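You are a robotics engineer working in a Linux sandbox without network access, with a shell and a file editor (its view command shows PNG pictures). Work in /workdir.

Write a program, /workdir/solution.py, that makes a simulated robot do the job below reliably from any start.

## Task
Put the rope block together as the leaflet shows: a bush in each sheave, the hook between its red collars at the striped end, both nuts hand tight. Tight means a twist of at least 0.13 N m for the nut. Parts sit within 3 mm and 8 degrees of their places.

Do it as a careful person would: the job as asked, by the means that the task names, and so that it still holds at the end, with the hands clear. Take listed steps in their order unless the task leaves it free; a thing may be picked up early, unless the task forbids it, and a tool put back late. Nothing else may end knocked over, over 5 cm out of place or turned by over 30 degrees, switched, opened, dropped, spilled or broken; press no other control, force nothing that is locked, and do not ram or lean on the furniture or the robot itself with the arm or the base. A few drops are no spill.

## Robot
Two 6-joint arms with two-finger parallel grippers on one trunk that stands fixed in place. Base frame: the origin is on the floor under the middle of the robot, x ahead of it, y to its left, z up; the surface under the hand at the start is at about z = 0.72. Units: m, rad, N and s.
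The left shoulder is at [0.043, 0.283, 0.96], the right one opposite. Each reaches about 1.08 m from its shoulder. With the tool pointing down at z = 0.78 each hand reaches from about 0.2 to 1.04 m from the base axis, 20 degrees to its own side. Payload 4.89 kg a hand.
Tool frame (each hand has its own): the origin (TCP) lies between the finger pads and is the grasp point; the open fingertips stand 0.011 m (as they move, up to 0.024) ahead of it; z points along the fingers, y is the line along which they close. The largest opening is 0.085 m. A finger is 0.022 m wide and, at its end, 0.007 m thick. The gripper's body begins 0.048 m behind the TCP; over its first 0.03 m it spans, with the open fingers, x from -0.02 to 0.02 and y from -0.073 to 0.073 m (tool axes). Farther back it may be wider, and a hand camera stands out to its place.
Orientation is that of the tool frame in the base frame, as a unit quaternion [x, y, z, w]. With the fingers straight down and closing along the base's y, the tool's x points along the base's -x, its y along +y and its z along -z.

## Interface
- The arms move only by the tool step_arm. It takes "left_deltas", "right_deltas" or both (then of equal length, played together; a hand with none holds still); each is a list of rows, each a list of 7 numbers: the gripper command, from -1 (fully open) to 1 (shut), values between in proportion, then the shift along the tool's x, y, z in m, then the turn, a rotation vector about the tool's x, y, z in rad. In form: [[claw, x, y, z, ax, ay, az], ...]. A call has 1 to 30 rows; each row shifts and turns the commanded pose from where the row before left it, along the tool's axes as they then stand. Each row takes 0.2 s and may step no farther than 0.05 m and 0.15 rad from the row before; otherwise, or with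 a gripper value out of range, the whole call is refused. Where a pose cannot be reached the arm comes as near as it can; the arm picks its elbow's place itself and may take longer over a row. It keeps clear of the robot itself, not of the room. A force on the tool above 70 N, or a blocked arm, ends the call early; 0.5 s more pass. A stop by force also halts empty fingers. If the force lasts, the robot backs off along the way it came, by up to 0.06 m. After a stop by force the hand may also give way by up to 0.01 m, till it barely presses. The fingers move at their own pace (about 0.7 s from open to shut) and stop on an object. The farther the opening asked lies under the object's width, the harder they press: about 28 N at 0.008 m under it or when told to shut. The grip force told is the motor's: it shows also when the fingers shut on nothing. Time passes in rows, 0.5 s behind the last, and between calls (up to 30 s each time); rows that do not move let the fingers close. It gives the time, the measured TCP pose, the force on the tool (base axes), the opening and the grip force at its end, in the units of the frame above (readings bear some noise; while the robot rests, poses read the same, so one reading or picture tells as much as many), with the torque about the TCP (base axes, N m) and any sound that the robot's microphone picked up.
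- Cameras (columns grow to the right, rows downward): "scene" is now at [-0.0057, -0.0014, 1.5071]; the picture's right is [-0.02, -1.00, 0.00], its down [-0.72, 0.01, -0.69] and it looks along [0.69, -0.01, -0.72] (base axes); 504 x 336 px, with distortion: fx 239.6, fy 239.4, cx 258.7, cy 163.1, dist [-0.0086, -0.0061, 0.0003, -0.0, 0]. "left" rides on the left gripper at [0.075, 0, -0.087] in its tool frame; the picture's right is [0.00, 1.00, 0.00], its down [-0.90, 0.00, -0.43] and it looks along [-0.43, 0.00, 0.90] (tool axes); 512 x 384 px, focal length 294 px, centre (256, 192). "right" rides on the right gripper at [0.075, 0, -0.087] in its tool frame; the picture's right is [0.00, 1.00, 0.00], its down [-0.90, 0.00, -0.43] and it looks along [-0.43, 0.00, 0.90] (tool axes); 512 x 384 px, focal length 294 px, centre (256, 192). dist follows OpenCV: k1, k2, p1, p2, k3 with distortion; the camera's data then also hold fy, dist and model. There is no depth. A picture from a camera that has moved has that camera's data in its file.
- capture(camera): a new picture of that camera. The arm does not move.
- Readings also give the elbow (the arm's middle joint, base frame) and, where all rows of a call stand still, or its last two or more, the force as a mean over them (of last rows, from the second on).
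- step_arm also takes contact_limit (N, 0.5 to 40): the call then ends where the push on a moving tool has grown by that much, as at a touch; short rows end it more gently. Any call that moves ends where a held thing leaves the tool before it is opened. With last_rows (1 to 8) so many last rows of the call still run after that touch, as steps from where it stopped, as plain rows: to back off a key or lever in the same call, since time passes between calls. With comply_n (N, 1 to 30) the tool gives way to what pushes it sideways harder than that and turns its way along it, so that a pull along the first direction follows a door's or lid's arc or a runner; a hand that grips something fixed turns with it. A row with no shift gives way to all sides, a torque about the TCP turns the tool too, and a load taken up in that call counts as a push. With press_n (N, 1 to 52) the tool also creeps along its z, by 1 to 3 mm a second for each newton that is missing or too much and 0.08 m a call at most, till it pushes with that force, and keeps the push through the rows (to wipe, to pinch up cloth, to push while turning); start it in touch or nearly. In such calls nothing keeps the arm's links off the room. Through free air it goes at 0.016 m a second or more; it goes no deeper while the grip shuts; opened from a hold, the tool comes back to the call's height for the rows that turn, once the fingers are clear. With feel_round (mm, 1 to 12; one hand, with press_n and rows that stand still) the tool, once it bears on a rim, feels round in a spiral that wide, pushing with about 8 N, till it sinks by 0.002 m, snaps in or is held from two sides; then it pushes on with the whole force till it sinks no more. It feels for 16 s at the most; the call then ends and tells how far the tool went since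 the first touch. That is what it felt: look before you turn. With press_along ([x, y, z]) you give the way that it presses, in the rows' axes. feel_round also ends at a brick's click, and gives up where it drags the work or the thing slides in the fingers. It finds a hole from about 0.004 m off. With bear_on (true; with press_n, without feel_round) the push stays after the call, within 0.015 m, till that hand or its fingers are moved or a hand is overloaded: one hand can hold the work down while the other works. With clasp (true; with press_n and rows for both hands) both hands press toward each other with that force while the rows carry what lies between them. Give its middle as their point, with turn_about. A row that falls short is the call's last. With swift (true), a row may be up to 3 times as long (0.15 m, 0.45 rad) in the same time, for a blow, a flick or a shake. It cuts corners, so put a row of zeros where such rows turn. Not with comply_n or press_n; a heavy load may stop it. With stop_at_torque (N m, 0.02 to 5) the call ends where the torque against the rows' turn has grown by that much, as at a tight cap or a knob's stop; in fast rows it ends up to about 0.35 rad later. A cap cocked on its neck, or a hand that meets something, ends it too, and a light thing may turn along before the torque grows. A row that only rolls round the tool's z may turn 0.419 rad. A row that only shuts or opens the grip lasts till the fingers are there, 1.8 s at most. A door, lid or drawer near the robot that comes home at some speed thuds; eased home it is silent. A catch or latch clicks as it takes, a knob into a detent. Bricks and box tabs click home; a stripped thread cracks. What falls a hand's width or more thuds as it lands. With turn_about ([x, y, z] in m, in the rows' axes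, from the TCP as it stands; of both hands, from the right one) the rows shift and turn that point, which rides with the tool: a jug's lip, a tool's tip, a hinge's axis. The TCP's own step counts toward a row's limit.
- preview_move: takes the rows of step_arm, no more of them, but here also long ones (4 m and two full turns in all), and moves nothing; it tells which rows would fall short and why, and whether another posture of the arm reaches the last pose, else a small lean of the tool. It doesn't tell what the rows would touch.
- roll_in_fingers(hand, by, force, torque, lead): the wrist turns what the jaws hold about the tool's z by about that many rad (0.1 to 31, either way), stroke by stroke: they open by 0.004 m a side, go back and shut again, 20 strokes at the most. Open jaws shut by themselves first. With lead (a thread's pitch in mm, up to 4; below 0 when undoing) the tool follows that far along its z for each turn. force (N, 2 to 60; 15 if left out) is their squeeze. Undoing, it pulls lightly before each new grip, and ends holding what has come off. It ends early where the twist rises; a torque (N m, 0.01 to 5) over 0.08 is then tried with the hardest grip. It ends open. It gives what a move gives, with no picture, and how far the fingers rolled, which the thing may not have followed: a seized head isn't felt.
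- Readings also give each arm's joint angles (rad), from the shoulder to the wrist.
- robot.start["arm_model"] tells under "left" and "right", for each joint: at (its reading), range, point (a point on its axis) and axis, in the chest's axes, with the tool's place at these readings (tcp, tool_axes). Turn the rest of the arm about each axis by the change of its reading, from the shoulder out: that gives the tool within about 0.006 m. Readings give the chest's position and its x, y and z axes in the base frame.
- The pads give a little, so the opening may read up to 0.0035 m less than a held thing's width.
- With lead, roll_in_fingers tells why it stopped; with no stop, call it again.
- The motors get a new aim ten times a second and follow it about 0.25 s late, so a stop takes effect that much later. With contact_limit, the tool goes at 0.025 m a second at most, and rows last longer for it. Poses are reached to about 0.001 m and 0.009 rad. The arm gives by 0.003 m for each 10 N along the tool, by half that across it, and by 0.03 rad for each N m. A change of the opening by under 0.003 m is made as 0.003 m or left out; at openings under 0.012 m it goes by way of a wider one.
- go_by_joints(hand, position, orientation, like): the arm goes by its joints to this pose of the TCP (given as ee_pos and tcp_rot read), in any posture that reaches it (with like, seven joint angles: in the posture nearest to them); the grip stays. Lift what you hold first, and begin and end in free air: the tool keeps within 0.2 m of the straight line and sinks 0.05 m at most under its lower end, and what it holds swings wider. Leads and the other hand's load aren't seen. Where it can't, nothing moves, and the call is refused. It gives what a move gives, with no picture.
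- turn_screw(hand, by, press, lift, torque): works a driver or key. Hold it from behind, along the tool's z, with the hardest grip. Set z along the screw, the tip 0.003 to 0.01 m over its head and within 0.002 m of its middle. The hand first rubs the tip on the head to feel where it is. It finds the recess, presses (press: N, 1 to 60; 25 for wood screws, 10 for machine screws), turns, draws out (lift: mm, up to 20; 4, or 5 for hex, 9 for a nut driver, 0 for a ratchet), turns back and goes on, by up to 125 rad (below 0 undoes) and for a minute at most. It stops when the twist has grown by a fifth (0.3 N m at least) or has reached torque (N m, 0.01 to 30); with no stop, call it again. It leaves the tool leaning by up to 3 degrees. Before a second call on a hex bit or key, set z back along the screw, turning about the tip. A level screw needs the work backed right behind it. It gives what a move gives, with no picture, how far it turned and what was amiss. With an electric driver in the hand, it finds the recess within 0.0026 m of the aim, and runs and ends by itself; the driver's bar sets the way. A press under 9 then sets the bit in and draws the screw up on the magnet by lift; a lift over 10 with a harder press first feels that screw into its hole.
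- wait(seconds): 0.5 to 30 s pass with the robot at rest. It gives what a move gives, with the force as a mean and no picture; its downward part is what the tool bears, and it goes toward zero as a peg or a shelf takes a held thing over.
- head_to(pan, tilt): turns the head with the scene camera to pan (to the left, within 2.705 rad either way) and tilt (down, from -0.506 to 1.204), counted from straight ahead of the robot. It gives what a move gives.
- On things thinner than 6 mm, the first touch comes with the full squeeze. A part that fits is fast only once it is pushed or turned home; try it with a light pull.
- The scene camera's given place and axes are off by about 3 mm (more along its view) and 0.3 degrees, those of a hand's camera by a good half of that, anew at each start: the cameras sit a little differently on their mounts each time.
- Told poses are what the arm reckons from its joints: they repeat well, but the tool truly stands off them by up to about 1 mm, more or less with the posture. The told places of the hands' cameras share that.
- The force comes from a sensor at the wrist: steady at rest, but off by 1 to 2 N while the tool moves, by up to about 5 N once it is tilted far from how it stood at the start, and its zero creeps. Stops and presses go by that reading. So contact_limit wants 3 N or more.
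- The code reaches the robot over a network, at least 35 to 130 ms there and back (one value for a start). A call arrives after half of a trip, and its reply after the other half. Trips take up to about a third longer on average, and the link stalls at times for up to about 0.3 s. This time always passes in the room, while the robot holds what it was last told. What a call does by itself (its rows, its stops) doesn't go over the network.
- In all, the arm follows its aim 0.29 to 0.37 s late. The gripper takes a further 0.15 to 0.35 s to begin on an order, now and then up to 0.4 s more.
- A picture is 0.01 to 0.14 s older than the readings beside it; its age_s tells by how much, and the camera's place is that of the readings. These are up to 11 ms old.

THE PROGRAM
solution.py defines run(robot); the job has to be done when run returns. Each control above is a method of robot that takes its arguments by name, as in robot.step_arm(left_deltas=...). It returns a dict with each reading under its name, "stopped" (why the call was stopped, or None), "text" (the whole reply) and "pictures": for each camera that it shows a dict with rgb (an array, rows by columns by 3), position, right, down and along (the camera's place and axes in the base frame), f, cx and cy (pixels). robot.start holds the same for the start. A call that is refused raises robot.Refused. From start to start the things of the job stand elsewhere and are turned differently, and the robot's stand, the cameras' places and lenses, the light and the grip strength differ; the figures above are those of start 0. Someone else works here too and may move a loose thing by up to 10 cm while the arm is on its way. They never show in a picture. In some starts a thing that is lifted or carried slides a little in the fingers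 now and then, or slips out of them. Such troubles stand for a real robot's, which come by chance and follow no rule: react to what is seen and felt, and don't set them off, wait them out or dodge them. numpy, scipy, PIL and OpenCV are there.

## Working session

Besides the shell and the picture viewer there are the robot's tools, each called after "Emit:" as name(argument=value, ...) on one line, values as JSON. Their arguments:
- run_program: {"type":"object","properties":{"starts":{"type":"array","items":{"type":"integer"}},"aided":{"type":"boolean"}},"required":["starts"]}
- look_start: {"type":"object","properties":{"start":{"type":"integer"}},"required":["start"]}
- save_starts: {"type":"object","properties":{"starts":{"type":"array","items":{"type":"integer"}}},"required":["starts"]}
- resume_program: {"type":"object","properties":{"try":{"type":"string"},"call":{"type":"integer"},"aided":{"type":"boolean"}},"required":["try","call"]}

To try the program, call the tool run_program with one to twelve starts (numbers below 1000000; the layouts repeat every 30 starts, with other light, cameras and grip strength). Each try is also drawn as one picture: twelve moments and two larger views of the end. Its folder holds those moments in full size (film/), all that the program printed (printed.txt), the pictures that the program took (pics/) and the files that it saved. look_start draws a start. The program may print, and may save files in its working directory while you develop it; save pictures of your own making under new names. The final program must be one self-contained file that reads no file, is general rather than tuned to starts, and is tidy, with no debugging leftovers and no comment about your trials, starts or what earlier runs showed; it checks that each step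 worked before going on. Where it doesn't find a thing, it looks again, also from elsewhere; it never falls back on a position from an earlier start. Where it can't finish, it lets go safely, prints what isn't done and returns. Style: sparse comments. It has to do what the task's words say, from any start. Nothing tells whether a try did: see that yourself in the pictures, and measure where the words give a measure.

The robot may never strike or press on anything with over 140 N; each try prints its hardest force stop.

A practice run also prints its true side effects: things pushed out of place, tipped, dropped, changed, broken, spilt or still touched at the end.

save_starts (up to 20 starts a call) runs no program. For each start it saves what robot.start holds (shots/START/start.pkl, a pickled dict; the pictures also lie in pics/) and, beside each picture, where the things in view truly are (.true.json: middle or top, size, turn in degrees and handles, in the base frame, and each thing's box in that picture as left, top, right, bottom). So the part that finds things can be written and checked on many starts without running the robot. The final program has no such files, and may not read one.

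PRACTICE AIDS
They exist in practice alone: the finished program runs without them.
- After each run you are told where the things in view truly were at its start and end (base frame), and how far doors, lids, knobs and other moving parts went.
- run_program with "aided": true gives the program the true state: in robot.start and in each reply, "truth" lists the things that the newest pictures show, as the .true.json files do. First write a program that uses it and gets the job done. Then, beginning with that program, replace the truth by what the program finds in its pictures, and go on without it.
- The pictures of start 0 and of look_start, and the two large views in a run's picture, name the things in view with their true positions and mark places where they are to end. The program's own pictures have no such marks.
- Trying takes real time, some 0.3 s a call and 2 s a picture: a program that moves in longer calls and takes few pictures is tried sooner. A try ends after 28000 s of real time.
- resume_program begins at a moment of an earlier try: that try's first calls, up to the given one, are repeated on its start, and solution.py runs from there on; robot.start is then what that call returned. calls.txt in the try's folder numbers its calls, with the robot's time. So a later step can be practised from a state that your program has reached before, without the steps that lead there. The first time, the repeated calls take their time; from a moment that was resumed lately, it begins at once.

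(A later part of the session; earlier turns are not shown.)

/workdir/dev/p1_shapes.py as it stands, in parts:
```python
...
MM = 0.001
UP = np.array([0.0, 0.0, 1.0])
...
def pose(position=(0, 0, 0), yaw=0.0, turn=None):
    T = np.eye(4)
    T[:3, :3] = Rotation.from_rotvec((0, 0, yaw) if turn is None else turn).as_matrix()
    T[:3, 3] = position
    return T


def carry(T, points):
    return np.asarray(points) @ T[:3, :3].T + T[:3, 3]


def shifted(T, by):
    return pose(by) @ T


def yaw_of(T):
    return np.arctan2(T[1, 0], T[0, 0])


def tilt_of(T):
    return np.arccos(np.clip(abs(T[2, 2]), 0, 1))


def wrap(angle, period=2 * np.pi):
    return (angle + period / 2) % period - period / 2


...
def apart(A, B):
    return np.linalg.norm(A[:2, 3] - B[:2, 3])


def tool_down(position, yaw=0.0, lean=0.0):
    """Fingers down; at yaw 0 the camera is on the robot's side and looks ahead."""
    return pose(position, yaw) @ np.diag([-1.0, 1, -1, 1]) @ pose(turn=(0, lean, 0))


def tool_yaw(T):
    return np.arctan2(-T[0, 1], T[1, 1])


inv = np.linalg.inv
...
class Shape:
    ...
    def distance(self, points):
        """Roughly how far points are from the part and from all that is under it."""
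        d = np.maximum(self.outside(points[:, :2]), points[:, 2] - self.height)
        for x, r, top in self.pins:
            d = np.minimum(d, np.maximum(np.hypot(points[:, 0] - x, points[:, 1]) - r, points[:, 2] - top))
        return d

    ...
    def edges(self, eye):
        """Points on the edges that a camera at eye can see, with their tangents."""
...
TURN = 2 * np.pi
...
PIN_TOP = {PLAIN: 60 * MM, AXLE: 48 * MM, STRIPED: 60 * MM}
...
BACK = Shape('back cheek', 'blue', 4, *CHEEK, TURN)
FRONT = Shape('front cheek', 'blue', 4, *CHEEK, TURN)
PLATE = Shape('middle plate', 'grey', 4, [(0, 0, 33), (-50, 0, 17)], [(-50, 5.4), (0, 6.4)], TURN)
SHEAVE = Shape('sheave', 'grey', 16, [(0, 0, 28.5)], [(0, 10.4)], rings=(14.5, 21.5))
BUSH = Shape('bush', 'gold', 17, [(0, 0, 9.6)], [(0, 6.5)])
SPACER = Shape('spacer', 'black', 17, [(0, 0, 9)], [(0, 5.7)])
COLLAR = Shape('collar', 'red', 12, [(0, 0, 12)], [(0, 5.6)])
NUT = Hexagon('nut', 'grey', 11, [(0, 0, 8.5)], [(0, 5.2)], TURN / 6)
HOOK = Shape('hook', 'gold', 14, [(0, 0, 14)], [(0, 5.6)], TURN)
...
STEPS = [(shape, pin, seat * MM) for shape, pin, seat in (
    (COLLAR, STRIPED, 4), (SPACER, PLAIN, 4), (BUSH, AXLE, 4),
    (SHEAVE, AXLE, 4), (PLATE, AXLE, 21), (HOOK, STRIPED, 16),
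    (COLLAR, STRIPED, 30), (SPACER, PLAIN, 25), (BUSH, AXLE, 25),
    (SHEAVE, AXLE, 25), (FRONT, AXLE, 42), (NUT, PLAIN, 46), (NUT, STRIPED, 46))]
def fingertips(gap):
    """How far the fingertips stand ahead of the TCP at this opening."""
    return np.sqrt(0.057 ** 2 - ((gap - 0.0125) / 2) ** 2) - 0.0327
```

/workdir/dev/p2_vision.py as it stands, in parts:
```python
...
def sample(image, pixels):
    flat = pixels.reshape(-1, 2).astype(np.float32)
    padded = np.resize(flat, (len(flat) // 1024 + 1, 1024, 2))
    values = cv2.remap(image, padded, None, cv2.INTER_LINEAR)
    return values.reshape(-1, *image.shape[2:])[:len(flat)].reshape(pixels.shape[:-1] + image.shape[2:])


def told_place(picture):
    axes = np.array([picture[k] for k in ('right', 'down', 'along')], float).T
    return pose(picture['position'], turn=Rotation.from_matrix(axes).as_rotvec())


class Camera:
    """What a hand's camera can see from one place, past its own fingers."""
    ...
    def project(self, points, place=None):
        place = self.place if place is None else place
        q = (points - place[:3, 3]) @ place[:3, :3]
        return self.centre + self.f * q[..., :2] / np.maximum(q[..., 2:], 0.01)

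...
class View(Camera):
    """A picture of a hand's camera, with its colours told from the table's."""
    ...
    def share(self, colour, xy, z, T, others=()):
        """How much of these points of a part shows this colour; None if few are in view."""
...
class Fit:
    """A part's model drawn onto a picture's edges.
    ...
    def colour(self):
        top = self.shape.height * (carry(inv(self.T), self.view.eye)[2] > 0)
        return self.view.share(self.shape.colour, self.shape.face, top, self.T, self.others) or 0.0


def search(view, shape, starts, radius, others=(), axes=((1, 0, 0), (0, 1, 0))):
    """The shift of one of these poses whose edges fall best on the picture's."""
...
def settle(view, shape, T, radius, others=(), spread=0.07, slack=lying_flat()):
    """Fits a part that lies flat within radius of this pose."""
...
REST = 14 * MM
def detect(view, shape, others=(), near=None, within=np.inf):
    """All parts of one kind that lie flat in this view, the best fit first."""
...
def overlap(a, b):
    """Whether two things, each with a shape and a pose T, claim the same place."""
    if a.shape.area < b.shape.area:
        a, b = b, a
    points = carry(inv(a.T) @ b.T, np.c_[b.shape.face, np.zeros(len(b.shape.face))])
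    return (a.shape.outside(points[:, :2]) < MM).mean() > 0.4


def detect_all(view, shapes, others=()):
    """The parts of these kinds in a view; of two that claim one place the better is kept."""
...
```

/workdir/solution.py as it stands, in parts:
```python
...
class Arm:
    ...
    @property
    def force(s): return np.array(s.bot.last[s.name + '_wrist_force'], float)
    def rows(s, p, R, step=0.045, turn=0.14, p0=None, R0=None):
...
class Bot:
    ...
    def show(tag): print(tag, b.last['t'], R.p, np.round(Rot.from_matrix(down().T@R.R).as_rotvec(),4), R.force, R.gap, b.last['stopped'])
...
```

```bash
cd /workdir/dev; cat > p3_hand.py <<'E'
# ---------------------------------------------------------------- moving

class Trouble(Exception):
    """A step did not go as meant and has to be looked at again."""


def hand_points(gap):
    """Points on the hand's outside in the tool frame."""
    inner, tip = gap / 2, fingertips(gap)
    points = []
    for back, half, thick in ((0, 11, 7.5), (12, 11, 13), (28, 11, 16), (40, 15, 28), (55, 19, 38)):
        points += [(x * half * MM, side * (inner + y * thick * MM), tip - back * MM)
                   for x in (-1, 0, 1) for y in (0, 0.5, 1) for side in (-1, 1)]
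    for angle in np.arange(12) * TURN / 12:
        c, s = np.cos(angle), np.sin(angle)
        points += [(0.038 * c, 0.074 * s, -0.07), (0.075 + 0.03 * c, 0.03 * s, -0.078),
                   (0.075 + 0.03 * c, 0.03 * s, -0.11), (0.045 * c, 0.045 * s, -0.15),
                   (0.06 * c, 0.06 * s, -0.23)]
    return np.array(points)


class Hand:
    WIDEST = 0.085

    def __init__(self, rig, side):
        self.rig, self.side = rig, side
        model = rig.now['arm_model'][side]
        self.shoulder = np.array(model['point'][0]) + rig.now['chest position']
        self.picture = rig.now['pictures'][side]
        self.aim, self.opening = self.tool, self.WIDEST
        self.camera = inv(self.tool) @ told_place(self.picture)
        self.mount, self.calibrated = np.eye(4), False
        self.table = 0.72
        self.load = None

    def reading(self, name):
        return self.rig.now[f'{self.side}_{name}']

    @property
    def tool(self):
        return pose(self.reading('ee_pos'), turn=Rotation.from_quat(self.reading('tcp_rot')).as_rotvec())

    @property
    def gap(self):
        return self.reading('finger_gap')

    def bearing(self, position):
        """The direction of the arm's plane when the tool is at this position."""
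        x, y = position[:2] - self.shoulder[:2]
        return np.arctan2(y, x) + np.sign(self.shoulder[1]) * np.arcsin(0.134 / max(np.hypot(x, y), 0.2))

    def spare(self, T):
        """How much reach is left at this tool pose; below 0 it is out of reach."""
        wrist = carry(T, (0, 0, -0.242)) - self.shoulder
        out = np.sqrt(max(wrist[0] ** 2 + wrist[1] ** 2 - 0.134 ** 2, 0)) - 0.1
        twist = abs(tool_yaw(T) - self.bearing(T[:3, 3]))
        return min(0.8 - np.hypot(out, wrist[2]), 0.3 * (2.85 - twist))

    def play(self, rows, **limits):
        claw = float(np.clip(1 - 2 * self.opening / self.WIDEST, -1, 1))
        rows = [[claw, *map(float, row)] for row in rows]
        for i in range(0, len(rows), 30):
            stopped = self.rig.call('step_arm', **{f'{self.side}_deltas': rows[i:i + 30]}, **limits)
            if stopped:
                return stopped
        return None

    def between(self, start, goal, count):
        """Poses on the straight way; the yaw never passes the wrist's end stop."""
        yaws = tool_yaw(start), tool_yaw(goal)
        leans = [Rotation.from_matrix((inv(tool_down(T[:3, 3], yaw)) @ T)[:3, :3]).as_rotvec()
                 for T, yaw in zip((start, goal), yaws)]
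        return [tool_down(start[:3, 3] + s * (goal[:3, 3] - start[:3, 3]), yaws[0] + s * (yaws[1] - yaws[0]))
                @ pose(turn=leans[0] + s * (leans[1] - leans[0])) for s in np.linspace(0, 1, count + 1)]

    def move(self, goal, step=0.04, **limits):
        """Goes straight to a pose; tells why it stopped, if it did."""
        start, way = self.aim, goal[:3, 3] - self.aim[:3, 3]
        length = np.linalg.norm(way)
        turn = abs(tool_yaw(goal) - tool_yaw(start)) + tilt_of(inv(start) @ goal)
        path = self.between(start, goal, int(max(length / step, turn / 0.13)) + 1)
        steps = [inv(a) @ b for a, b in zip(path, path[1:])]
        stopped = self.play([[*T[:3, 3], *Rotation.from_matrix(T[:3, :3]).as_rotvec()] for T in steps], **limits)
        if stopped and turn < 0.02 and 'contact_limit' in limits:
            self.aim = shifted(start, way * ((self.tool - start)[:3, 3] @ way) / max(length, 1e-6) ** 2)
        elif stopped:
            self.aim = self.tool
        else:
            self.aim = goal
            self.reckon(0.7 if length > 0.05 else 0.0 if limits else 0.3)
        return stopped

    def reckon(self, gain):
        """Draws the pose that the arm is thought to aim at toward the measured one."""
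        off = inv(self.aim) @ self.tool
        turn = Rotation.from_matrix(off[:3, :3]).as_rotvec()
        if np.linalg.norm(turn) > 0.02 or np.linalg.norm(off[:3, 3]) > 4 * MM:
            self.aim = self.tool
        else:
            self.aim = self.aim @ pose(gain * off[:3, 3], turn=0.4 * gain * turn)

    def go(self, goal, step=0.04):
        stopped = self.move(goal, step)
        self.check_load()
        if stopped or np.linalg.norm((self.tool - goal)[:3, 3]) > 0.01:
            raise Trouble(f'the {self.side} hand did not get there: {stopped}')

    def lower(self, z, force=4.0):
        """Goes down to the height z; True if it touches something on the way."""
        goal = shifted(self.aim, (0, 0, z - self.aim[2, 3]))
        return self.move(goal, 0.004, contact_limit=force) is not None

    def check_load(self):
        if self.load and self.gap < self.load[0].width - 5 * MM:
            name, self.load = self.load[0].name, None
            raise Trouble(f'the {name} slipped out of the fingers')

    def open_to(self, width):
        width = min(width, self.WIDEST)
        if abs(width - self.opening) > 1e-6:
            self.opening = width
            self.play([np.zeros(6)])

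    def look(self):
        self.rig.call('capture', camera=self.side)
        self.picture = self.rig.now['pictures'][self.side]
        tool = told_place(self.picture) @ inv(self.camera)
        return View(self.picture, self.mount, tool, self.gap, self.table)

    def would_see(self, tool):
        return Camera(self.picture, tool @ self.camera @ self.mount, tool, self.gap)

    def facing(self, point, yaw, height, lean=0.0, slope=-0.2):
        """The tool pose whose camera is this high over a point and has it in the upper picture."""
        T = tool_down((0, 0, 0), yaw, lean)
        camera = T @ self.camera
        ray = camera[:3, :3] @ (0, slope, 1)
        return shifted(T, point + ray * height / ray[2] - camera[:3, 3])


class Rig:
    def __init__(self, robot):
        self.robot, self.now = robot, dict(robot.start)
        self.hands = [Hand(self, side) for side in ('left', 'right')]

    def call(self, control, **arguments):
        reply = getattr(self.robot, control)(**arguments)
        self.now.update(reply)
        return reply.get('stopped')


E
cat > p4_task.py <<'E'
# ---------------------------------------------------------------- the table

KINDS = (FRONT, PLATE, SHEAVE, HOOK, COLLAR, BUSH, SPACER, NUT)
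CLEAR_HEIGHT = 0.075


class Part:
    def __init__(self, fit):
        self.shape, self.T = fit.shape, fit.T
        self.score = fit.match * fit.seen * min(1.0, fit.colour() / 0.7)
        self.range = np.linalg.norm(fit.T[:3, 3] - fit.view.eye) / fit.seen


class Bench:
    """What is known of the table: loose parts, bare wood, and the leaflet behind them."""

    CELL = 0.005
    X, Y = np.arange(0.35, 1.2, CELL), np.arange(-0.75, 0.75, CELL)

    def __init__(self):
        self.parts = []
        self.cells = np.dstack(np.meshgrid(self.X, self.Y, indexing='ij'))
        self.bare = np.zeros(self.cells.shape[:2], bool)
        self.front = np.full(len(self.Y), 0.9)

    def map(self, view):
        pixels = view.project(np.dstack([self.cells, np.full(self.bare.shape, view.table)]))
        self.bare |= sample(view.colours['table'], pixels) > 0.6
        bare = ndimage.binary_opening(self.bare, iterations=2)
        labels, _ = ndimage.label(~bare & (self.X[:, None] > 0.85))
        behind = np.isin(labels, labels[-1][labels[-1] > 0])
        behind = ndimage.binary_opening(np.pad(behind, 6, 'edge'), np.ones((9, 9)))[6:-6, 6:-6]
        self.front = ndimage.minimum_filter1d(self.X[np.where(behind.any(0), behind.argmax(0), -1)], 5)

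    def note(self, view, fits, others=()):
        """Takes in the parts found in a view, and forgets those that have plainly gone."""
        for old in list(self.parts):
            if not any(overlap(old, fit) for fit in fits) and view.edges(old.shape, old.T, others)[2] > 0.9:
                seen = view.share(old.shape.colour, old.shape.face, old.shape.height / 2, old.T, others)
                if seen is not None and seen < 0.15:
                    self.parts.remove(old)
        for new in map(Part, fits):
            rivals = [old for old in self.parts if overlap(old, new)]
            same = [old for old in rivals if old.shape is new.shape]
            if same and same[0].range < 0.8 * new.range and apart(same[0].T, new.T) < 0.012:
                same[0].score = max(same[0].score, new.score)
            elif all(old in same or old.score < new.score for old in rivals):
                new.score = max([new.score] + [old.score for old in same])
                self.parts = [old for old in self.parts if old not in rivals] + [new]

    def best(self, shape, count):
        return sorted((p for p in self.parts if p.shape is shape), key=lambda p: -p.score)[:count]

    def from_leaflet(self, points, table):
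        front = np.interp(points[:, 1], self.Y, self.front)
        rise = points[:, 2] - table
        return np.maximum(0.94 * (front + 0.3 * rise - points[:, 0]), rise - 0.275)


# ---------------------------------------------------------------- the job

class Job:
    def __init__(self, robot):
        self.rig, self.bench = Rig(robot), Bench()
        self.hands = self.rig.hands
        self.block = None
        self.done = 0
        self.hook_yaw = 0.0

    # -- what stands where

    def seat(self, step, block=None):
        shape, pin, height = step
        return (self.block if block is None else block) @ pose((pin, 0, height))

    def stack(self, block=None):
        return [(step[0], self.seat(step, block)) for step in STEPS[:self.done]]

    def built(self):
        return [] if self.block is None else [(BACK, self.block), *self.stack()]

    def clearance(self, hand, tool, gap, but=None, with_block=True):
        points = carry(tool, hand_points(gap))
        things = [(p.shape, p.T) for p in self.bench.parts if p is not but]
        things += self.built() if with_block else []
        near = [shape.distance(carry(inv(T), points)).min() for shape, T in things if apart(T, tool) < 0.25]
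        return min([self.bench.from_leaflet(points, hand.table).min(), *near])

    # -- getting about

    def travel(self, hand, goal):
        """Up, over everything on the table, and on to a pose; the other hand makes room."""
        for other in self.hands:
            if other is not hand and not other.load:
                self.park(other)
        self.cross(hand, goal)

    def cross(self, hand, goal):
        safe = self.travel_height(hand)
        if hand.aim[2, 3] < safe - 3 * MM:
            hand.go(shifted(hand.aim, (0, 0, safe - hand.aim[2, 3])), 0.02)
        over = shifted(goal, (0, 0, max(0.0, safe - goal[2, 3])))
        points = hand_points(hand.gap)
        if hand.load:
            shape, T = hand.load
            ends = [(np.cos(a) * shape.reach, np.sin(a) * shape.reach, 0) for a in np.arange(8) * TURN / 8]
            points = np.vstack([points, carry(T, ends)])
        room = [self.bench.from_leaflet(carry(T, points), hand.table).min()
                for T in hand.between(hand.aim, over, 16)]
        if min(room) < min(0.02, room[0] - 2 * MM, room[-1] - 2 * MM):
            for T in (hand.aim, over):
                if T[0, 3] > 0.76:
                    hand.go(shifted(T, (0.75 - T[0, 3], 0, 0)))
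        hand.go(over)
        if over[2, 3] > goal[2, 3] + MM:
            hand.go(goal)

    def travel_height(self, hand):
        below = fingertips(0.02)
        if hand.load:
            below = max(below, hand.load[1][2, 3])
        return hand.table + CLEAR_HEIGHT + below

    def park(self, hand):
        place = tool_down((0.48, np.sign(hand.shoulder[1]) * 0.48, hand.table + 0.28))
        if np.linalg.norm((hand.aim - place)[:3, 3]) > 0.02:
            self.cross(hand, place)

    # -- looking

    def observe(self, hand, shapes=KINDS):
        view = hand.look()
        self.bench.note(view, detect_all(view, shapes, self.built()), self.built())
        return view

    def survey(self, height=0.28, shift=0.0):
        """Looks over the whole table with both hands."""
        for hand, columns in zip(self.hands, ((0.42, 0.14), (-0.38, -0.12))):
            hand.open_to(hand.WIDEST)
            for x, y in ((0.56, columns[0]), (0.77, columns[0]), (0.77, columns[1]), (0.56, columns[1])):
                self.travel(hand, tool_down((x, y + shift, hand.table + height)))
                view = self.observe(hand, KINDS if self.block is not None else (BACK, *KINDS))
                self.bench.map(view)

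    def needed(self, shape):
        return sum(step[0] is shape for step in STEPS[self.done:])

    def find_parts(self):
        for height, shift in ((0.28, 0.0), (0.24, 0.08), (0.24, -0.08)):
            self.survey(height, shift)
            if self.block is None and self.bench.best(BACK, 1):
                self.block = self.bench.best(BACK, 1)[0].T
                self.bench.parts = [p for p in self.bench.parts if p.shape is not BACK]
            if self.block is not None and all(
                    len(self.bench.best(s, self.needed(s))) == self.needed(s) for s in KINDS):
                return

    def fit_block(self, view, held=()):
        """Finds the back cheek near where it last stood."""
        others = [*self.stack(), *held]
        start = pose((*self.block[:2, 3], view.table), yaw_of(self.block))
        fit = settle(view, BACK, start, 5 * MM, others, 0.03)
        if fit.match < 0.5:
            return None
        self.block = fit.T
        return fit

    def calibrate(self, hand):
        """Works out how the camera sits on the hand from several views of the back cheek."""
        hand.open_to(hand.WIDEST)
        fits = []
        for turn, lean, height in ((0, 0, 0.27), (-1.4, 0, 0.21), (0, 0.3, 0.24), (1.4, 0, 0.21), (0, -0.3, 0.2)):
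            middle = carry(self.block, BACK.middle)
            goal = self.vantage(hand, middle, hand.bearing(middle) + turn, height, lean)
            if goal is None:
                continue
            self.travel(hand, goal)
            view = hand.look()
            fit = self.fit_block(view) or self.spot_block(view)
            if fit and fit.seen > 0.4:
                fits.append(fit)
        if len(fits) < 3:
            return

        def unpack(v):
            block = fits[0].T @ pose(v[6:9] * (0.02, 0.02, 0), v[9] * 0.2)
            block[2, 3] = hand.table + v[8] * 0.0005
            return hand.mount @ pose(v[:3] * 1.5 * MM, turn=v[3:6] * 0.003), block

        def misses(v):
            mount, block = unpack(v)
            out = [v]
            for fit, wobble in zip(fits, v[10:].reshape(-1, 3)):
                points, found, normals, trust = fit.pairs
                pixels = fit.view.project(carry(block, points), shifted(fit.view.told @ mount, wobble * 0.25 * MM))
                out.append(((pixels - found) * normals).sum(1) * trust)
            return np.concatenate(out)

        solved = least_squares(misses, np.zeros(10 + 3 * len(fits))).x
        self.solved = solved
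        if np.abs(solved[10:]).max() < 5:
            hand.mount, self.block = unpack(solved)
            hand.table, hand.calibrated = self.block[2, 3], True

    def spot_block(self, view):
        found = detect(view, BACK)
        if found:
            self.block = found[0].T
            return found[0]

    def vantage(self, hand, point, yaw, height, lean=0.0):
        """A free pose within reach from which the camera sees this point."""
        for slope in (-0.2, -0.1, 0.0, 0.1):
            goal = hand.facing(point, yaw, height, lean, slope)
            goal[2, 3] = max(goal[2, 3], self.travel_height(hand))
            if hand.spare(goal) > 0 and self.clearance(hand, goal, hand.gap) > 0.01:
                return goal
        return None

    # -- taking a part

    @staticmethod
    def open_width(shape):
        return min(shape.width + 0.014, Hand.WIDEST)

    def grip_on(self, hand, part, turn):
        """The tool's pose in the part's frame for a grip turned so far from its long axis."""
        shape = part.shape
        x, tips = 0.0, 2 * MM
        if shape in (FRONT, PLATE):
            x = -6 * MM if shape is PLATE else 0.0
            tips = -4 * MM if part.T[2, 3] > hand.table + REST / 2 else 0.6 * MM
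        elif shape is SHEAVE:
            tips = 1.2 * MM
        return tool_down((x, 0, tips + fingertips(shape.width)), turn)

    def grips(self, hand, part):
        """The grips that this hand can take on a part, each with its merit."""
        shape = part.shape
        if shape in (FRONT, PLATE):
            turns = [0, np.pi]
        elif shape is HOOK:
            turns = [a + b for a in (0, np.pi) for b in (0, -0.3, 0.3, -0.6, 0.6)]
        else:
            turns = np.arange(0, TURN - 0.01, TURN / 6 if shape is NUT else TURN / 24)
        for turn in turns:
            grip = self.grip_on(hand, part, turn)
            goal = part.T @ grip
            spare = min(hand.spare(goal), hand.spare(shifted(goal, 0.08 * UP)))
            room = self.clearance(hand, goal, self.open_width(shape), part)
            if spare > 0 and room > 1.5 * MM:
                askew = abs(wrap(turn, np.pi)) if shape is HOOK else 0.0
                yield grip, (min(room, 0.012) / 0.006 + min(spare, 0.04) / 0.04 - askew
                             - 0.3 * abs(tool_yaw(goal) - hand.bearing(goal[:3, 3])))

    def settings(self, hand, step, grip):
        """The tool poses that seat a part held in this grip, each with its merit."""
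        shape, seat = step[0], self.seat(step)
        if shape.period == TURN:
            goals = [seat @ grip]
        else:
            goals = [seat @ pose(yaw=turn - tool_yaw(grip)) @ grip for turn in (0, np.pi)]
        for goal in goals:
            spare = min(hand.spare(goal), hand.spare(shifted(goal, 0.07 * UP)))
            room = self.clearance(hand, goal, self.open_width(shape), with_block=False)
            if spare > 0 and room > 2 * MM:
                yield goal, (min(room, 0.03) / 0.015 + min(spare, 0.04) / 0.04
                             - 0.3 * abs(tool_yaw(goal) - hand.bearing(goal[:3, 3])))

    def plan(self, step, parts):
        """The best hand, part and grip that lead straight to this step's seat."""
        plans = [(merit + max(seats), hand, part, grip)
                 for hand in self.hands if hand.calibrated for part in parts
                 for grip, merit in self.grips(hand, part)
                 if (seats := [m for _, m in self.settings(hand, step, grip)])]
        return max(plans, key=lambda p: p[0])[1:] if plans else None

    def look_at(self, hand, part, grip):
        """Looks at a part from over its grip; gives it anew, or None if it has gone."""
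        goal = part.T @ grip
        goal[2, 3] = self.travel_height(hand)
        hand.open_to(hand.WIDEST)
        self.travel(hand, goal)
        self.bench.parts.remove(part)
        view = self.observe(hand)
        found = [p for p in self.bench.parts if p.shape is part.shape and apart(p.T, part.T) < 0.012]
        return found[0] if found else None

    def take(self, hand, part, grip):
        shape, goal = part.shape, part.T @ grip
        hand.open_to(self.open_width(shape))
        self.travel(hand, shifted(goal, (0, 0, self.travel_height(hand) - goal[2, 3])))
        hand.go(shifted(goal, 0.024 * UP), 0.02)
        hand.aim[:2, 3] = (hand.aim + 0.5 * (hand.tool - hand.aim))[:2, 3]
        if hand.move(goal, 0.004, contact_limit=5.0) and hand.tool[2, 3] > goal[2, 3] + 1.5 * MM:
            raise Trouble(f'the fingers met something on the way to the {shape.name}')
        hand.open_to(shape.width - 9 * MM)
        if abs(hand.gap + MM - shape.width) > 3.5 * MM:
            hand.open_to(self.open_width(shape))
            raise Trouble(f'the {shape.name} is not between the fingers')
        self.bench.parts.remove(part)
        held = inv(hand.tool) @ part.T
        held[1, 3] -= carry(held, (0, 0, 0))[1]
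        hand.load = shape, held

    # -- putting it on

    def block_vantage(self, hand, goal):
        """The pose near a goal from which the hand sees most of the block."""
        best, best_merit = None, -np.inf
        for dx in (0, -0.025, 0.025, -0.05, 0.05, -0.075, -0.1):
            for dy in (0, -0.05, 0.05, -0.08, 0.08):
                T = tool_down(goal[:3, 3], tool_yaw(goal)) @ pose((dx, dy, 0))
                T[2, 3] = self.travel_height(hand) + 0.01
                held = [(hand.load[0], T @ hand.load[1])] if hand.load else []
                if hand.spare(T) < 0 or self.bench.from_leaflet(carry(T, hand_points(hand.gap)), hand.table).min() < 0.01:
                    continue
                merit = hand.would_see(T).edges(BACK, self.block, held)[2] - 2 * np.hypot(dx, 1.5 * dy)
                if merit > best_merit:
                    best, best_merit = T, merit
        return best

    def fit_load(self, hand, view):
        shape, held = hand.load
        start = view.tool @ held
        fit = Fit(view, shape, search(view, shape, [start], 2.5 * MM), (2 * MM, 2 * MM, 0.2 * MM, 0.005, 0.005, 0.05))
        return fit

    def put_on(self, hand, step):
        shape, pin, height = step
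        goal, _ = max(self.settings(hand, step, inv(hand.load[1])), key=lambda s: s[1])
        self.travel(hand, self.block_vantage(hand, goal))
        view = hand.look()
        fit = self.fit_load(hand, view)
        self.log('held', shape.name, 'match %.2f seen %.2f' % (fit.match, fit.seen), 'moved', (inv(view.tool) @ fit.T - hand.load[1])[:3, 3] * 1000, 'gap', hand.gap)
        hand.load = shape, inv(view.tool) @ fit.T
        block = self.fit_block(view, [(shape, fit.T)])
        self.log('block', 'match %.2f seen %.2f' % (block.match, block.seen), self.block[:3, 3] * 1000, np.degrees(yaw_of(self.block)))
        self.show(view, [fit, block])
        goal, _ = max(self.settings(hand, step, inv(hand.load[1])), key=lambda s: s[1])
        goal = tool_down(goal[:3, 3], tool_yaw(goal))
        goal = shifted(goal, (self.seat(step) - goal @ hand.load[1])[:3, 3])
        top = 60 * MM if shape in (PLATE, FRONT) else PIN_TOP[pin]
        self.travel(hand, shifted(goal, (0, 0, self.travel_height(hand) - goal[2, 3])))
        hand.go(shifted(goal, (top - height + 4 * MM) * UP), 0.01)
        self.log('hover error', (hand.tool - goal)[:2, 3] * 1000)
        touched = hand.lower(goal[2, 3] - 2 * MM)
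        self.log('lowered', touched, 'left', (hand.tool - goal)[:3, 3] * 1000, hand.reading('wrist_force'), hand.reading('torque'))
        if shape is NUT:
            return self.screw(hand, step)
        if hand.tool[2, 3] - goal[2, 3] > 2.5 * MM:
            self.show(hand.look(), [])
            raise RuntimeError('stuck')
        hand.load = None
        hand.open_to(shape.width + 0.012)
        self.done += 1

    def screw(self, hand, step):
        raise RuntimeError('nut')

    def do(self, step):
        shape = step[0]
        for _ in range(4):
            hand, part, grip = self.plan(step, self.bench.best(shape, self.needed(shape)))
            part = self.look_at(hand, part, grip)
            if part is None:
                self.find_parts()
                continue
            self.log('part', shape.name, hand.side, part.T[:3, 3] * 1000, np.degrees(yaw_of(part.T)), part.score)
            hand2, part, grip = self.plan(step, [part])
            self.take(hand2, part, grip)
            self.put_on(hand2, step)
            return

    def work(self):
        self.find_parts()
        for hand in self.hands:
            self.calibrate(hand)
            self.log('calibrated', hand.side, hand.calibrated, hand.table, self.solved)
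        while self.done < len(STEPS):
            self.checkpoint()
            self.do(STEPS[self.done])


E
cat > dbg.py <<'E'
# ---- development hooks
import pickle as _pk, os as _os, traceback as _tb
np.set_printoptions(precision=2, suppress=True, linewidth=200)
_N = {'calls': 0, 'pic': 0}
_SH = {s.name: s for s in (BACK, *KINDS)}
_call = Rig.call
def _counted(self, control, **kw):
    _N['calls'] += 1
    out = _call(self, control, **kw)
    if out and control != 'capture': print('   [%d] stopped: %s' % (_N['calls'], out[:150]))
    snd = [l for l in self.now.get('text', '').split('\n') if 'sound' in l or 'heard' in l]
    if snd: print('   [%d]' % _N['calls'], snd)
    return out
Rig.call = _counted
_look = Hand.look
def _saved_look(self):
    v = _look(self)
    v.number = _N['calls']
    job = _N.get('job')
    _pk.dump(dict(pic=self.picture, mount=self.mount, tool=v.tool, gap=self.gap, table=self.table, side=self.side, truth=self.rig.now.get('truth'),
                  load=self.load and (self.load[0].name, self.load[1]), block=job and job.block, done=job and job.done), open('v%03d.pkl' % v.number, 'wb'))
    return v
Hand.look = _saved_look
def _log(self, *a): print('[%d %.0fs]' % (_N['calls'], self.rig.now['t']), *a)
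def _show(self, v, fits, scale=2):
    im = cv2.resize(v.rgb.astype(np.uint8), None, fx=scale, fy=scale, interpolation=cv2.INTER_CUBIC)
    for f in fits:
        if f is None or not hasattr(f, 'pairs'): continue
        uv = (v.project(carry(f.T, f.pairs[0])) + 0.5) * scale - 0.5
        for (u, w), c in zip(uv, f.pairs[3]): im[int(round(w)), int(round(u))] = (0, 255, 0) if c > 0.5 else (255, 0, 255)
    cv2.imwrite('d%03d.png' % v.number, im[..., ::-1])
class _P(_pk.Pickler):
    def persistent_id(self, o):
        if isinstance(o, Shape): return o.name
def _checkpoint(self):
    self.log('=== step', self.done, STEPS[min(self.done, 12)][0].name)
    st = dict(block=self.block, done=self.done, parts=[dict(vars(p)) for p in self.bench.parts], bare=self.bench.bare, front=self.bench.front,
              hands=[{k: v for k, v in vars(h).items() if k != 'rig'} for h in self.hands], calls=_N['calls'], arm_model=self.rig.now['arm_model'])
    _P(open('state%02d.pkl' % self.done, 'wb')).dump(st)
Job.log, Job.show, Job.checkpoint = _log, _show, _checkpoint
class _U(_pk.Unpickler):
    def persistent_load(self, n): return _SH[n]
def _resume(robot, path):
    st = _U(open(path, 'rb')).load()
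    robot.start = dict(robot.start, arm_model=st['arm_model'], pictures={h['side']: h['picture'] for h in st['hands']})
    job = Job(robot); job.block, job.done = st['block'], st['done']
    job.bench.bare, job.bench.front = st['bare'], st['front']
    for d in st['parts']:
        p = Part.__new__(Part); vars(p).update(d); job.bench.parts.append(p)
    for h, d in zip(job.hands, st['hands']): vars(h).update(d)
    _N['calls'] = st['calls']; _N['job'] = job
    return job
def run(robot):
    job = Job(robot); _N['job'] = job
    try: job.work()
    except Exception: print(_tb.format_exc())
E
cat > build.sh <<'E'
#!/bin/bash
cd /workdir/dev; cat p1_shapes.py p2_vision.py p3_hand.py p4_task.py "$@" > ../solution.py; python3 -c "import ast;ast.parse(open('../solution.py').read())"
E
chmod +x build.sh; ./build.sh dbg.py
```

```text
(no output)
```

Emit:
run_program(starts=[0], aided=true)

```text
start 0: the program ran to its end; ended at 110 s after 64 calls; force stops 0; side effects: none; picture: runs/007_start0/film.png
truly, at the start (base frame, m): back cheek middle [0.713, -0.013, 0.75], turned 2.0 degrees; middle plate middle [0.743, 0.209, 0.736], turned -56.0 degrees; front cheek middle [0.837, 0.249, 0.736], turned -56.0 degrees; sheave middle [0.628, 0.212, 0.728], turned 75.0 degrees; bronze bush middle [0.606, -0.024, 0.728], turned -109.0 degrees; long spacer middle [0.741, 0.083, 0.728], turned -61.0 degrees; hook collar middle [0.619, -0.082, 0.726], turned -101.0 degrees; sheave middle [0.617, 0.351, 0.728], turned 4.0 degrees; bronze bush middle [0.691, -0.096, 0.728], turned -66.0 degrees; long spacer middle [0.617, 0.11, 0.728], turned 164.0 degrees; hook collar middle [0.763, -0.096, 0.726], turned -94.0 degrees; hook middle [0.86, -0.085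, 0.727], turned -114.0 degrees; nut middle [0.581, -0.167, 0.725], turned 71.0 degrees; nut middle [0.591, -0.262, 0.725], turned -70.0 degrees; plate rest middle [0.79, 0.228, 0.727], turned -56.0 degrees
truly, at the end (base frame, m): back cheek middle [0.713, -0.013, 0.75], turned 2.0 degrees; middle plate middle [0.743, 0.209, 0.736], turned -56.0 degrees; front cheek middle [0.837, 0.249, 0.736], turned -56.0 degrees; sheave middle [0.628, 0.212, 0.728], turned 75.0 degrees; bronze bush middle [0.606, -0.024, 0.728], turned -109.0 degrees; long spacer middle [0.741, 0.083, 0.728], turned -61.0 degrees; hook collar middle [0.77, -0.011, 0.73], turned -124.0 degrees; sheave middle [0.617, 0.351, 0.728], turned 4.0 degrees; bronze bush middle [0.691, -0.096, 0.728], turned -66.0 degrees; long spacer middle [0.57, 0.067, 0.728], turned 172.0 degrees; hook collar middle [0.763, -0.096, 0.726], turned -94.0 degrees; hook middle [0.86, -0.085, 0.727], turned -114.0 degrees; plate rest middle [0.79, 0.228, 0.727], turned -56.0 degrees; stove leg middle [0.677, 0.845, 0.808], turned -90.0 degrees
[29 48s] calibrated left True 0.7196892068502911 [-0.36 -0.12 -1.16 -0.41 -0.02 -0.28 -0.04 -0.01 -0.62  0.   -0.12  0.36 -0.29  0.26  0.26 -0.06 -0.13 -0.44  0.83 -0.22  0.49  0.06  0.21 -0.67 -0.23]
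[40 71s] calibrated right True 0.7198364496952474 [-1.23  0.4  -1.15  0.67 -0.77 -0.13 -0.   -0.14 -0.33  0.   -0.68 -0.84  0.43 -0.22  0.03 -0.21  0.96 -0.27  0.84 -0.42  0.15  0.23  0.36  0.94 -1.12]
[40 71s] === step 0 collar
[42 73s] part collar right [620.07 -81.99 719.61] -5.451756519263033 0.9816513657569885
[50 86s] held collar match 0.78 seen 0.58 moved [-0.53 -0.06  0.04] gap 0.0229
[50 86s] block match 0.92 seen 0.89 [704.89 -12.79 719.96] 1.7797835918786762
[52 88s] hover error [ 0.03 -0.02]
   [53] stopped: stopped in row 16 (right hand): the force on the tool changed by as much as was asked; the commanded pose now lies on the row's line, as far along as 
[53 92s] lowered True left [ 0.43  0.28 -0.69] [0.5, 0.2, 1.1] [-0.03, 0.06, 0.0]
[54 94s] === step 1 spacer
[58 99s] part spacer right [617.26 111.23 719.61] -7.293907689096296 0.9743738770484924
Traceback (most recent call last):
  File "solution.py", line 1148, in run
    try: job.work()
         ~~~~~~~~^^
  File "solution.py", line 1091, in work
    self.do(STEPS[self.done])
    ~~~~~~~^^^^^^^^^^^^^^^^^^
  File "solution.py", line 1080, in do
    self.take(hand2, part, grip)
    ~~~~~~~~~^^^^^^^^^^^^^^^^^^^
  File "solution.py", line 1009, in take
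    raise Trouble(f'the {shape.name} is not between the fingers')
<run_path>.Trouble: the spacer is not between the fingers
```

```bash
cd /workdir; d=$(ls -d runs/*_start0 | tail -1); echo $d; cat $d/printed.txt | cut -c1-260
```

```text
runs/007_start0
[29 48s] calibrated left True 0.7196892068502911 [-0.36 -0.12 -1.16 -0.41 -0.02 -0.28 -0.04 -0.01 -0.62  0.   -0.12  0.36 -0.29  0.26  0.26 -0.06 -0.13 -0.44  0.83 -0.22  0.49  0.06  0.21 -0.67 -0.23]
[40 71s] calibrated right True 0.7198364496952474 [-1.23  0.4  -1.15  0.67 -0.77 -0.13 -0.   -0.14 -0.33  0.   -0.68 -0.84  0.43 -0.22  0.03 -0.21  0.96 -0.27  0.84 -0.42  0.15  0.23  0.36  0.94 -1.12]
[40 71s] === step 0 collar
[42 73s] part collar right [620.07 -81.99 719.61] -5.451756519263033 0.9816513657569885
[50 86s] held collar match 0.78 seen 0.58 moved [-0.53 -0.06  0.04] gap 0.0229
[50 86s] block match 0.92 seen 0.89 [704.89 -12.79 719.96] 1.7797835918786762
[52 88s] hover error [ 0.03 -0.02]
   [53] stopped: stopped in row 16 (right hand): the force on the tool changed by as much as was asked; the commanded pose now lies on the row's line, as far along as 
[53 92s] lowered True left [ 0.43  0.28 -0.69] [0.5, 0.2, 1.1] [-0.03, 0.06, 0.0]
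[54 94s] === step 1 spacer
[58 99s] part spacer right [617.26 111.23 719.61] -7.293907689096296 0.9743738770484924
Traceback (most recent call last):
  File "solution.py", line 1148, in run
    try: job.work()
         ~~~~~~~~^^
  File "solution.py", line 1091, in work
    self.do(STEPS[self.done])
    ~~~~~~~^^^^^^^^^^^^^^^^^^
  File "solution.py", line 1080, in do
    self.take(hand2, part, grip)
    ~~~~~~~~~^^^^^^^^^^^^^^^^^^^
  File "solution.py", line 1009, in take
    raise Trouble(f'the {shape.name} is not between the fingers')
<run_path>.Trouble: the spacer is not between the fingers
```

View /workdir/runs/007_start0/d050.png

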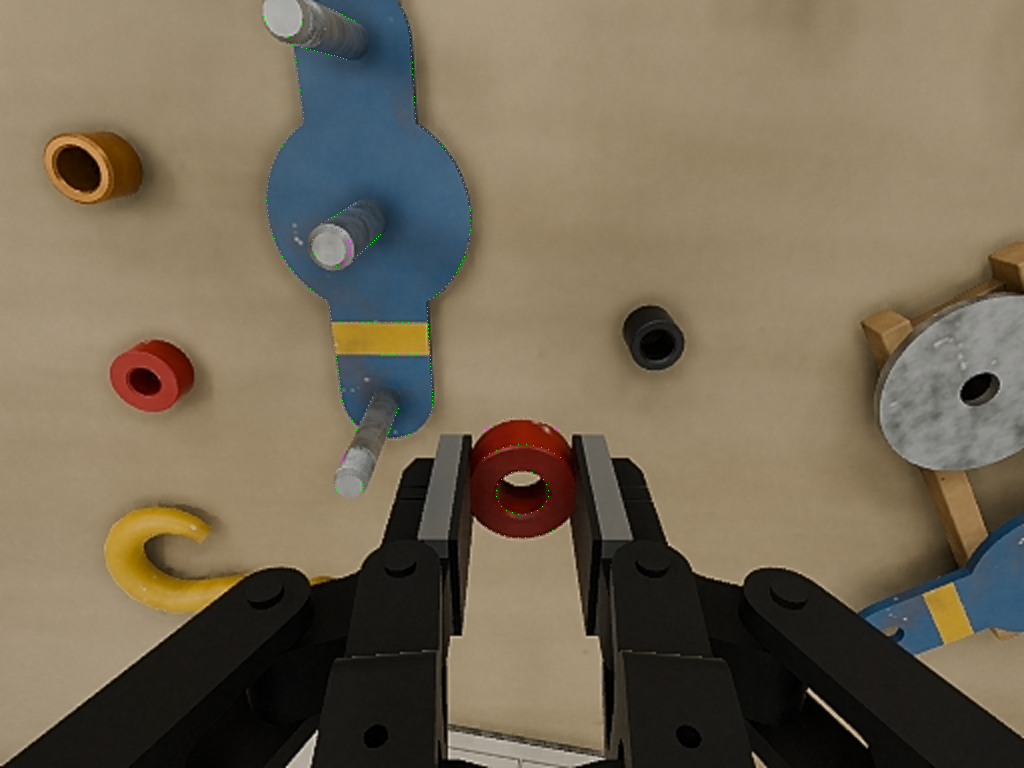

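View /workdir/runs/007_start0/film.png

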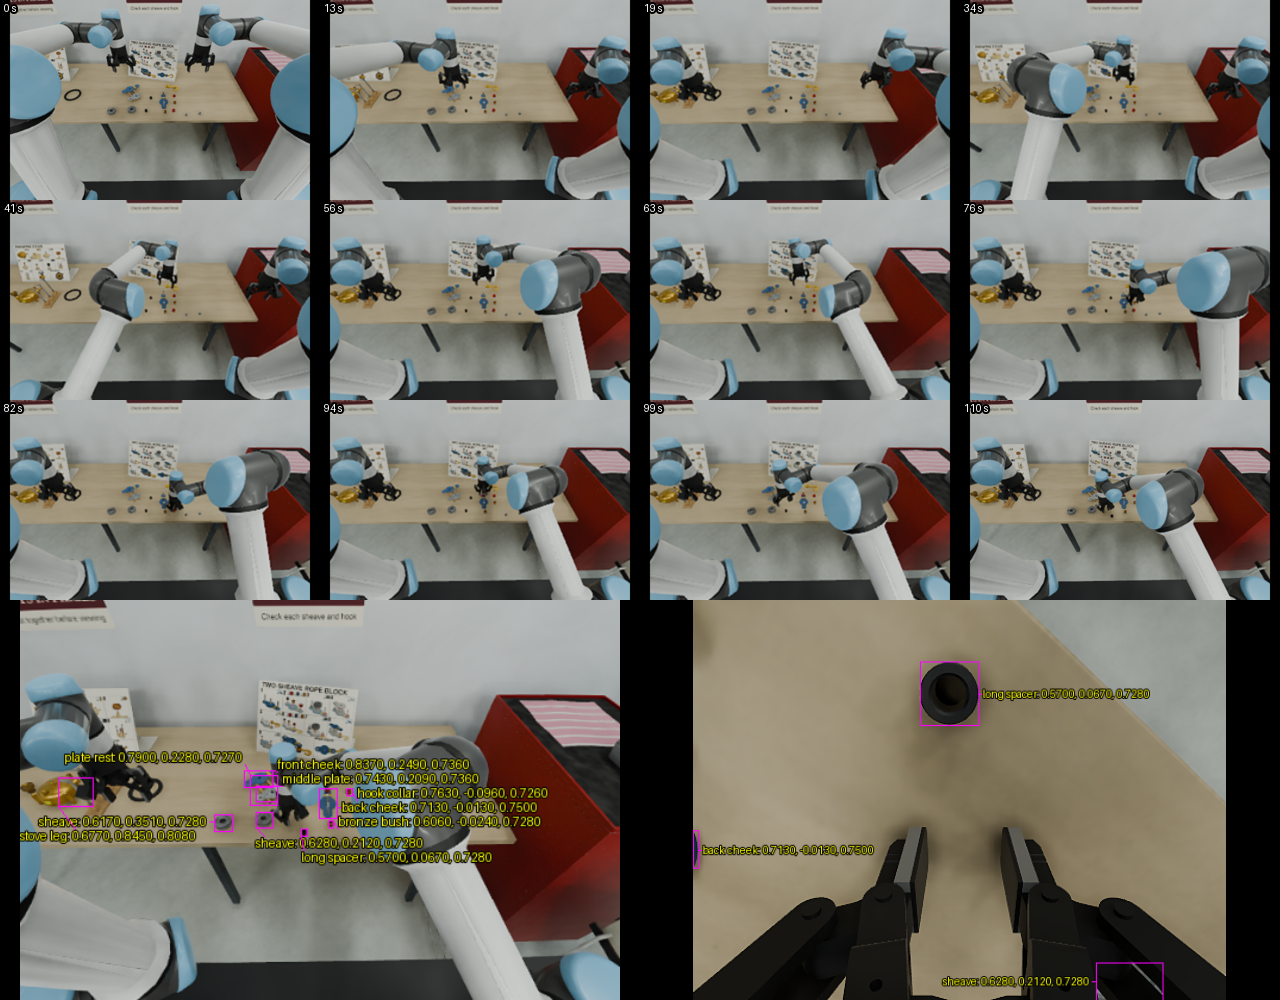

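```bash
cd /workdir/dev; python3 - <<'E'
s=open('p4_task.py').read()
s=s.replace('''            self.take(hand2, part, grip)
            self.put_on(hand2, step)
            return
''','''            try:
                self.take(hand2, part, grip)
                self.put_on(hand2, step)
                return
            except Trouble as trouble:
                self.log('TROUBLE', trouble)
''')
s=s.replace('''        raise RuntimeError('nut')
''','''        seat = self.seat(step)
        self.checkpoint('nut')
        self.show(hand.look(), [])
        for i in range(5):
            self.rig.call('roll_in_fingers', hand=hand.side, by=15.0, lead=1.5, torque=0.2)
            self.log('rolled', self.rig.now['text'].split('head pan')[1], 'z', ((hand.tool @ hand.load[1])[2, 3] - seat[2, 3]) * 1000, np.degrees(tool_yaw(hand.tool)), hand.reading('wrist_force'), hand.reading('torque'), hand.gap)
            self.show(hand.look(), [])
        hand.aim, hand.load = hand.tool, None
        hand.open_to(0.032)
        self.done += 1
''')
open('p4_task.py','w').write(s)
s=open('dbg.py').read()
s=s.replace("def _checkpoint(self):","def _checkpoint(self, tag=''):").replace("open('state%02d.pkl' % self.done, 'wb')","open('state%02d%s.pkl' % (self.done, tag), 'wb')").replace("self.done, STEPS[min(self.done, 12)][0].name)","self.done, STEPS[min(self.done, 12)][0].name, tag)")
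s=s.replace("if out and control != 'capture': print('   [%d] stopped: %s' % (_N['calls'], out[:150]))","if out and control != 'capture' and 'as much as was asked' not in out: print('   [%d] stopped: %s' % (_N['calls'], out[:250]))")
open('dbg.py','w').write(s)
E
./build.sh dbg.py; cat > last.sh <<'E'
#!/bin/bash
cd /workdir; d=$(ls -d runs/*_start$1 runs/*_start$1_* 2>/dev/null| sort | tail -1); echo $d; cat $d/printed.txt | cut -c1-${2:-260}
E
chmod +x last.sh
```

```text
(no output)
```

Emit:
run_program(starts=[0], aided=true)

```text
start 0: the program ran to its end; ended at 233 s after 135 calls; force stops 0; side effects: pb hook is still touched; picture: runs/008_start0/film.png
truly, at the start (base frame, m): back cheek middle [0.713, -0.013, 0.75], turned 2.0 degrees; middle plate middle [0.743, 0.209, 0.736], turned -56.0 degrees; front cheek middle [0.837, 0.249, 0.736], turned -56.0 degrees; sheave middle [0.628, 0.212, 0.728], turned 75.0 degrees; bronze bush middle [0.606, -0.024, 0.728], turned -109.0 degrees; long spacer middle [0.741, 0.083, 0.728], turned -61.0 degrees; hook collar middle [0.619, -0.082, 0.726], turned -101.0 degrees; sheave middle [0.617, 0.351, 0.728], turned 4.0 degrees; bronze bush middle [0.691, -0.096, 0.728], turned -66.0 degrees; long spacer middle [0.617, 0.11, 0.728], turned 164.0 degrees; hook collar middle [0.763, -0.096, 0.726], turned -94.0 degrees; hook middle [0.86, -0.085, 0.727], turned -114.0 degrees; nut middle [0.581, -0.167, 0.725], turned 71.0 degrees; nut middle [0.591, -0.262, 0.725], turned -70.0 degrees; plate rest middle [0.79, 0.228, 0.727], turned -56.0 degrees
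truly, at the end (base frame, m): back cheek middle [0.711, -0.014, 0.75], turned 2.0 degrees; middle plate middle [0.687, -0.015, 0.743], turned 2.0 degrees; front cheek middle [0.837, 0.249, 0.736], turned -56.0 degrees; sheave middle [0.703, -0.014, 0.732], turned 45.0 degrees; bronze bush middle [0.703, -0.014, 0.732], turned -124.0 degrees; long spacer middle [0.741, 0.083, 0.728], turned -61.0 degrees; hook collar middle [0.77, -0.012, 0.73], turned -124.0 degrees; sheave middle [0.617, 0.351, 0.728], turned 4.0 degrees; bronze bush middle [0.691, -0.096, 0.728], turned -66.0 degrees; long spacer middle [0.653, -0.015, 0.732], turned 129.0 degrees; hook collar middle [0.763, -0.096, 0.726], turned -94.0 degrees; hook middle [0.802, -0.013, 0.76], turned -1.0 degrees; plate rest middle [0.79, 0.228, 0.727], turned -56.0 degrees; leaflet middle [1.072, 0.075, 0.853], turned -103.0 degrees; stove leg middle [0.677, 0.845, 0.808], turned -90.0 degrees
r [0.67 0.04]
[53 94s] lowered True left [ 0.27 -0.06 -0.77] [0.3, 0.8, 0.9] [-0.11, 0.03, 0.01]
[54 96s] === step 1 spacer 
[58 101s] part spacer right [617.05 110.94 719.53] -8.335584356823158 0.9644386768341064
[66 113s] held spacer match 0.72 seen 0.48 moved [-0.85 -0.46  0.03] gap 0.017
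[66 113s] block match 0.89 seen 0.95 [705.01 -12.81 719.71] 1.802351029361895
[68 116s] hover error [0.07 0.44]
[69 120s] lowered True left [ 0.27  0.34 -0.31] [0.0, 0.4, 0.9] [-0.05, 0.0, 0.02]
[70 122s] === step 2 bush 
[74 127s] part bush right [606.29 -22.8  719.78] 3.4075524058976847 0.8545454740524292
[82 139s] held bush match 0.63 seen 0.52 moved [-0.25 -0.06  0.02] gap 0.0195
[82 139s] block match 0.87 seen 0.91 [704.88 -12.69 719.54] 1.6671160025255092
[84 142s] hover error [-0.26 -0.06]
[85 146s] lowered True left [-0.26  0.14 -0.27] [0.2, 0.3, 0.7] [-0.05, -0.02, 0.02]
[86 148s] === step 3 sheave 
[90 153s] part sheave right [627.67 212.54 719.71] 2.165532039641049 0.8779212236404419
[98 165s] held sheave match 0.74 seen 0.89 moved [-0.3  -0.08 -0.36] gap 0.0573
[98 165s] block match 0.86 seen 0.79 [705.04 -12.45 719.72] 1.6947005587122415
[100 168s] hover error [ 0.02 -0.22]
[101 172s] lowered True left [-0.18 -0.22  0.74] [0.5, 0.2, -1.5] [-0.04, 0.06, 0.02]
[102 173s] === step 4 middle plate 
[106 182s] part middle plate left [751.24 193.99 734.4 ] -55.82970107210818 0.9864864945411682
[114 195s] held middle plate match 0.96 seen 0.85 moved [ 2.31 -1.1   0.  ] gap 0.066
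[114 195s] block match 0.80 seen 0.66 [704.   -14.93 719.72] 2.0037855263243967
[116 198s] hover error [-0.14 -0.2 ]
[117 201s] lowered True left [ 0.06 -0.3   0.7 ] [0.0, 0.1, 0.7] [0.0, -0.01, 0.02]
[118 202s] === step 5 hook 
[123 214s] part hook right [876.82 -45.25 720.43] -114.33217724678691 0.6871795058250427
[131 228s] held hook match 0.13 seen 0.69 moved [0.12 2.16 0.  ] gap 0.0279
[131 228s] block match 0.84 seen 0.54 [704.99 -13.02 719.79] 2.1432044625311772
[133 231s] hover error [0.94 0.01]
[134 232s] lowered True left [ 0.94  0.11 48.33] [1.0, 0.4, -1.3] [-0.09, 0.07, 0.01]
Traceback (most recent call last):
  File "solution.py", line 1160, in run
    try: job.work()
         ~~~~~~~~^^
  File "solution.py", line 1103, in work
    self.do(STEPS[self.done])
    ~~~~~~~^^^^^^^^^^^^^^^^^^
  File "solution.py", line 1091, in do
    self.put_on(hand2, step)
    ~~~~~~~~~~~^^^^^^^^^^^^^
  File "solution.py", line 1062, in put_on
    raise RuntimeError('stuck')
RuntimeError: stuck
```

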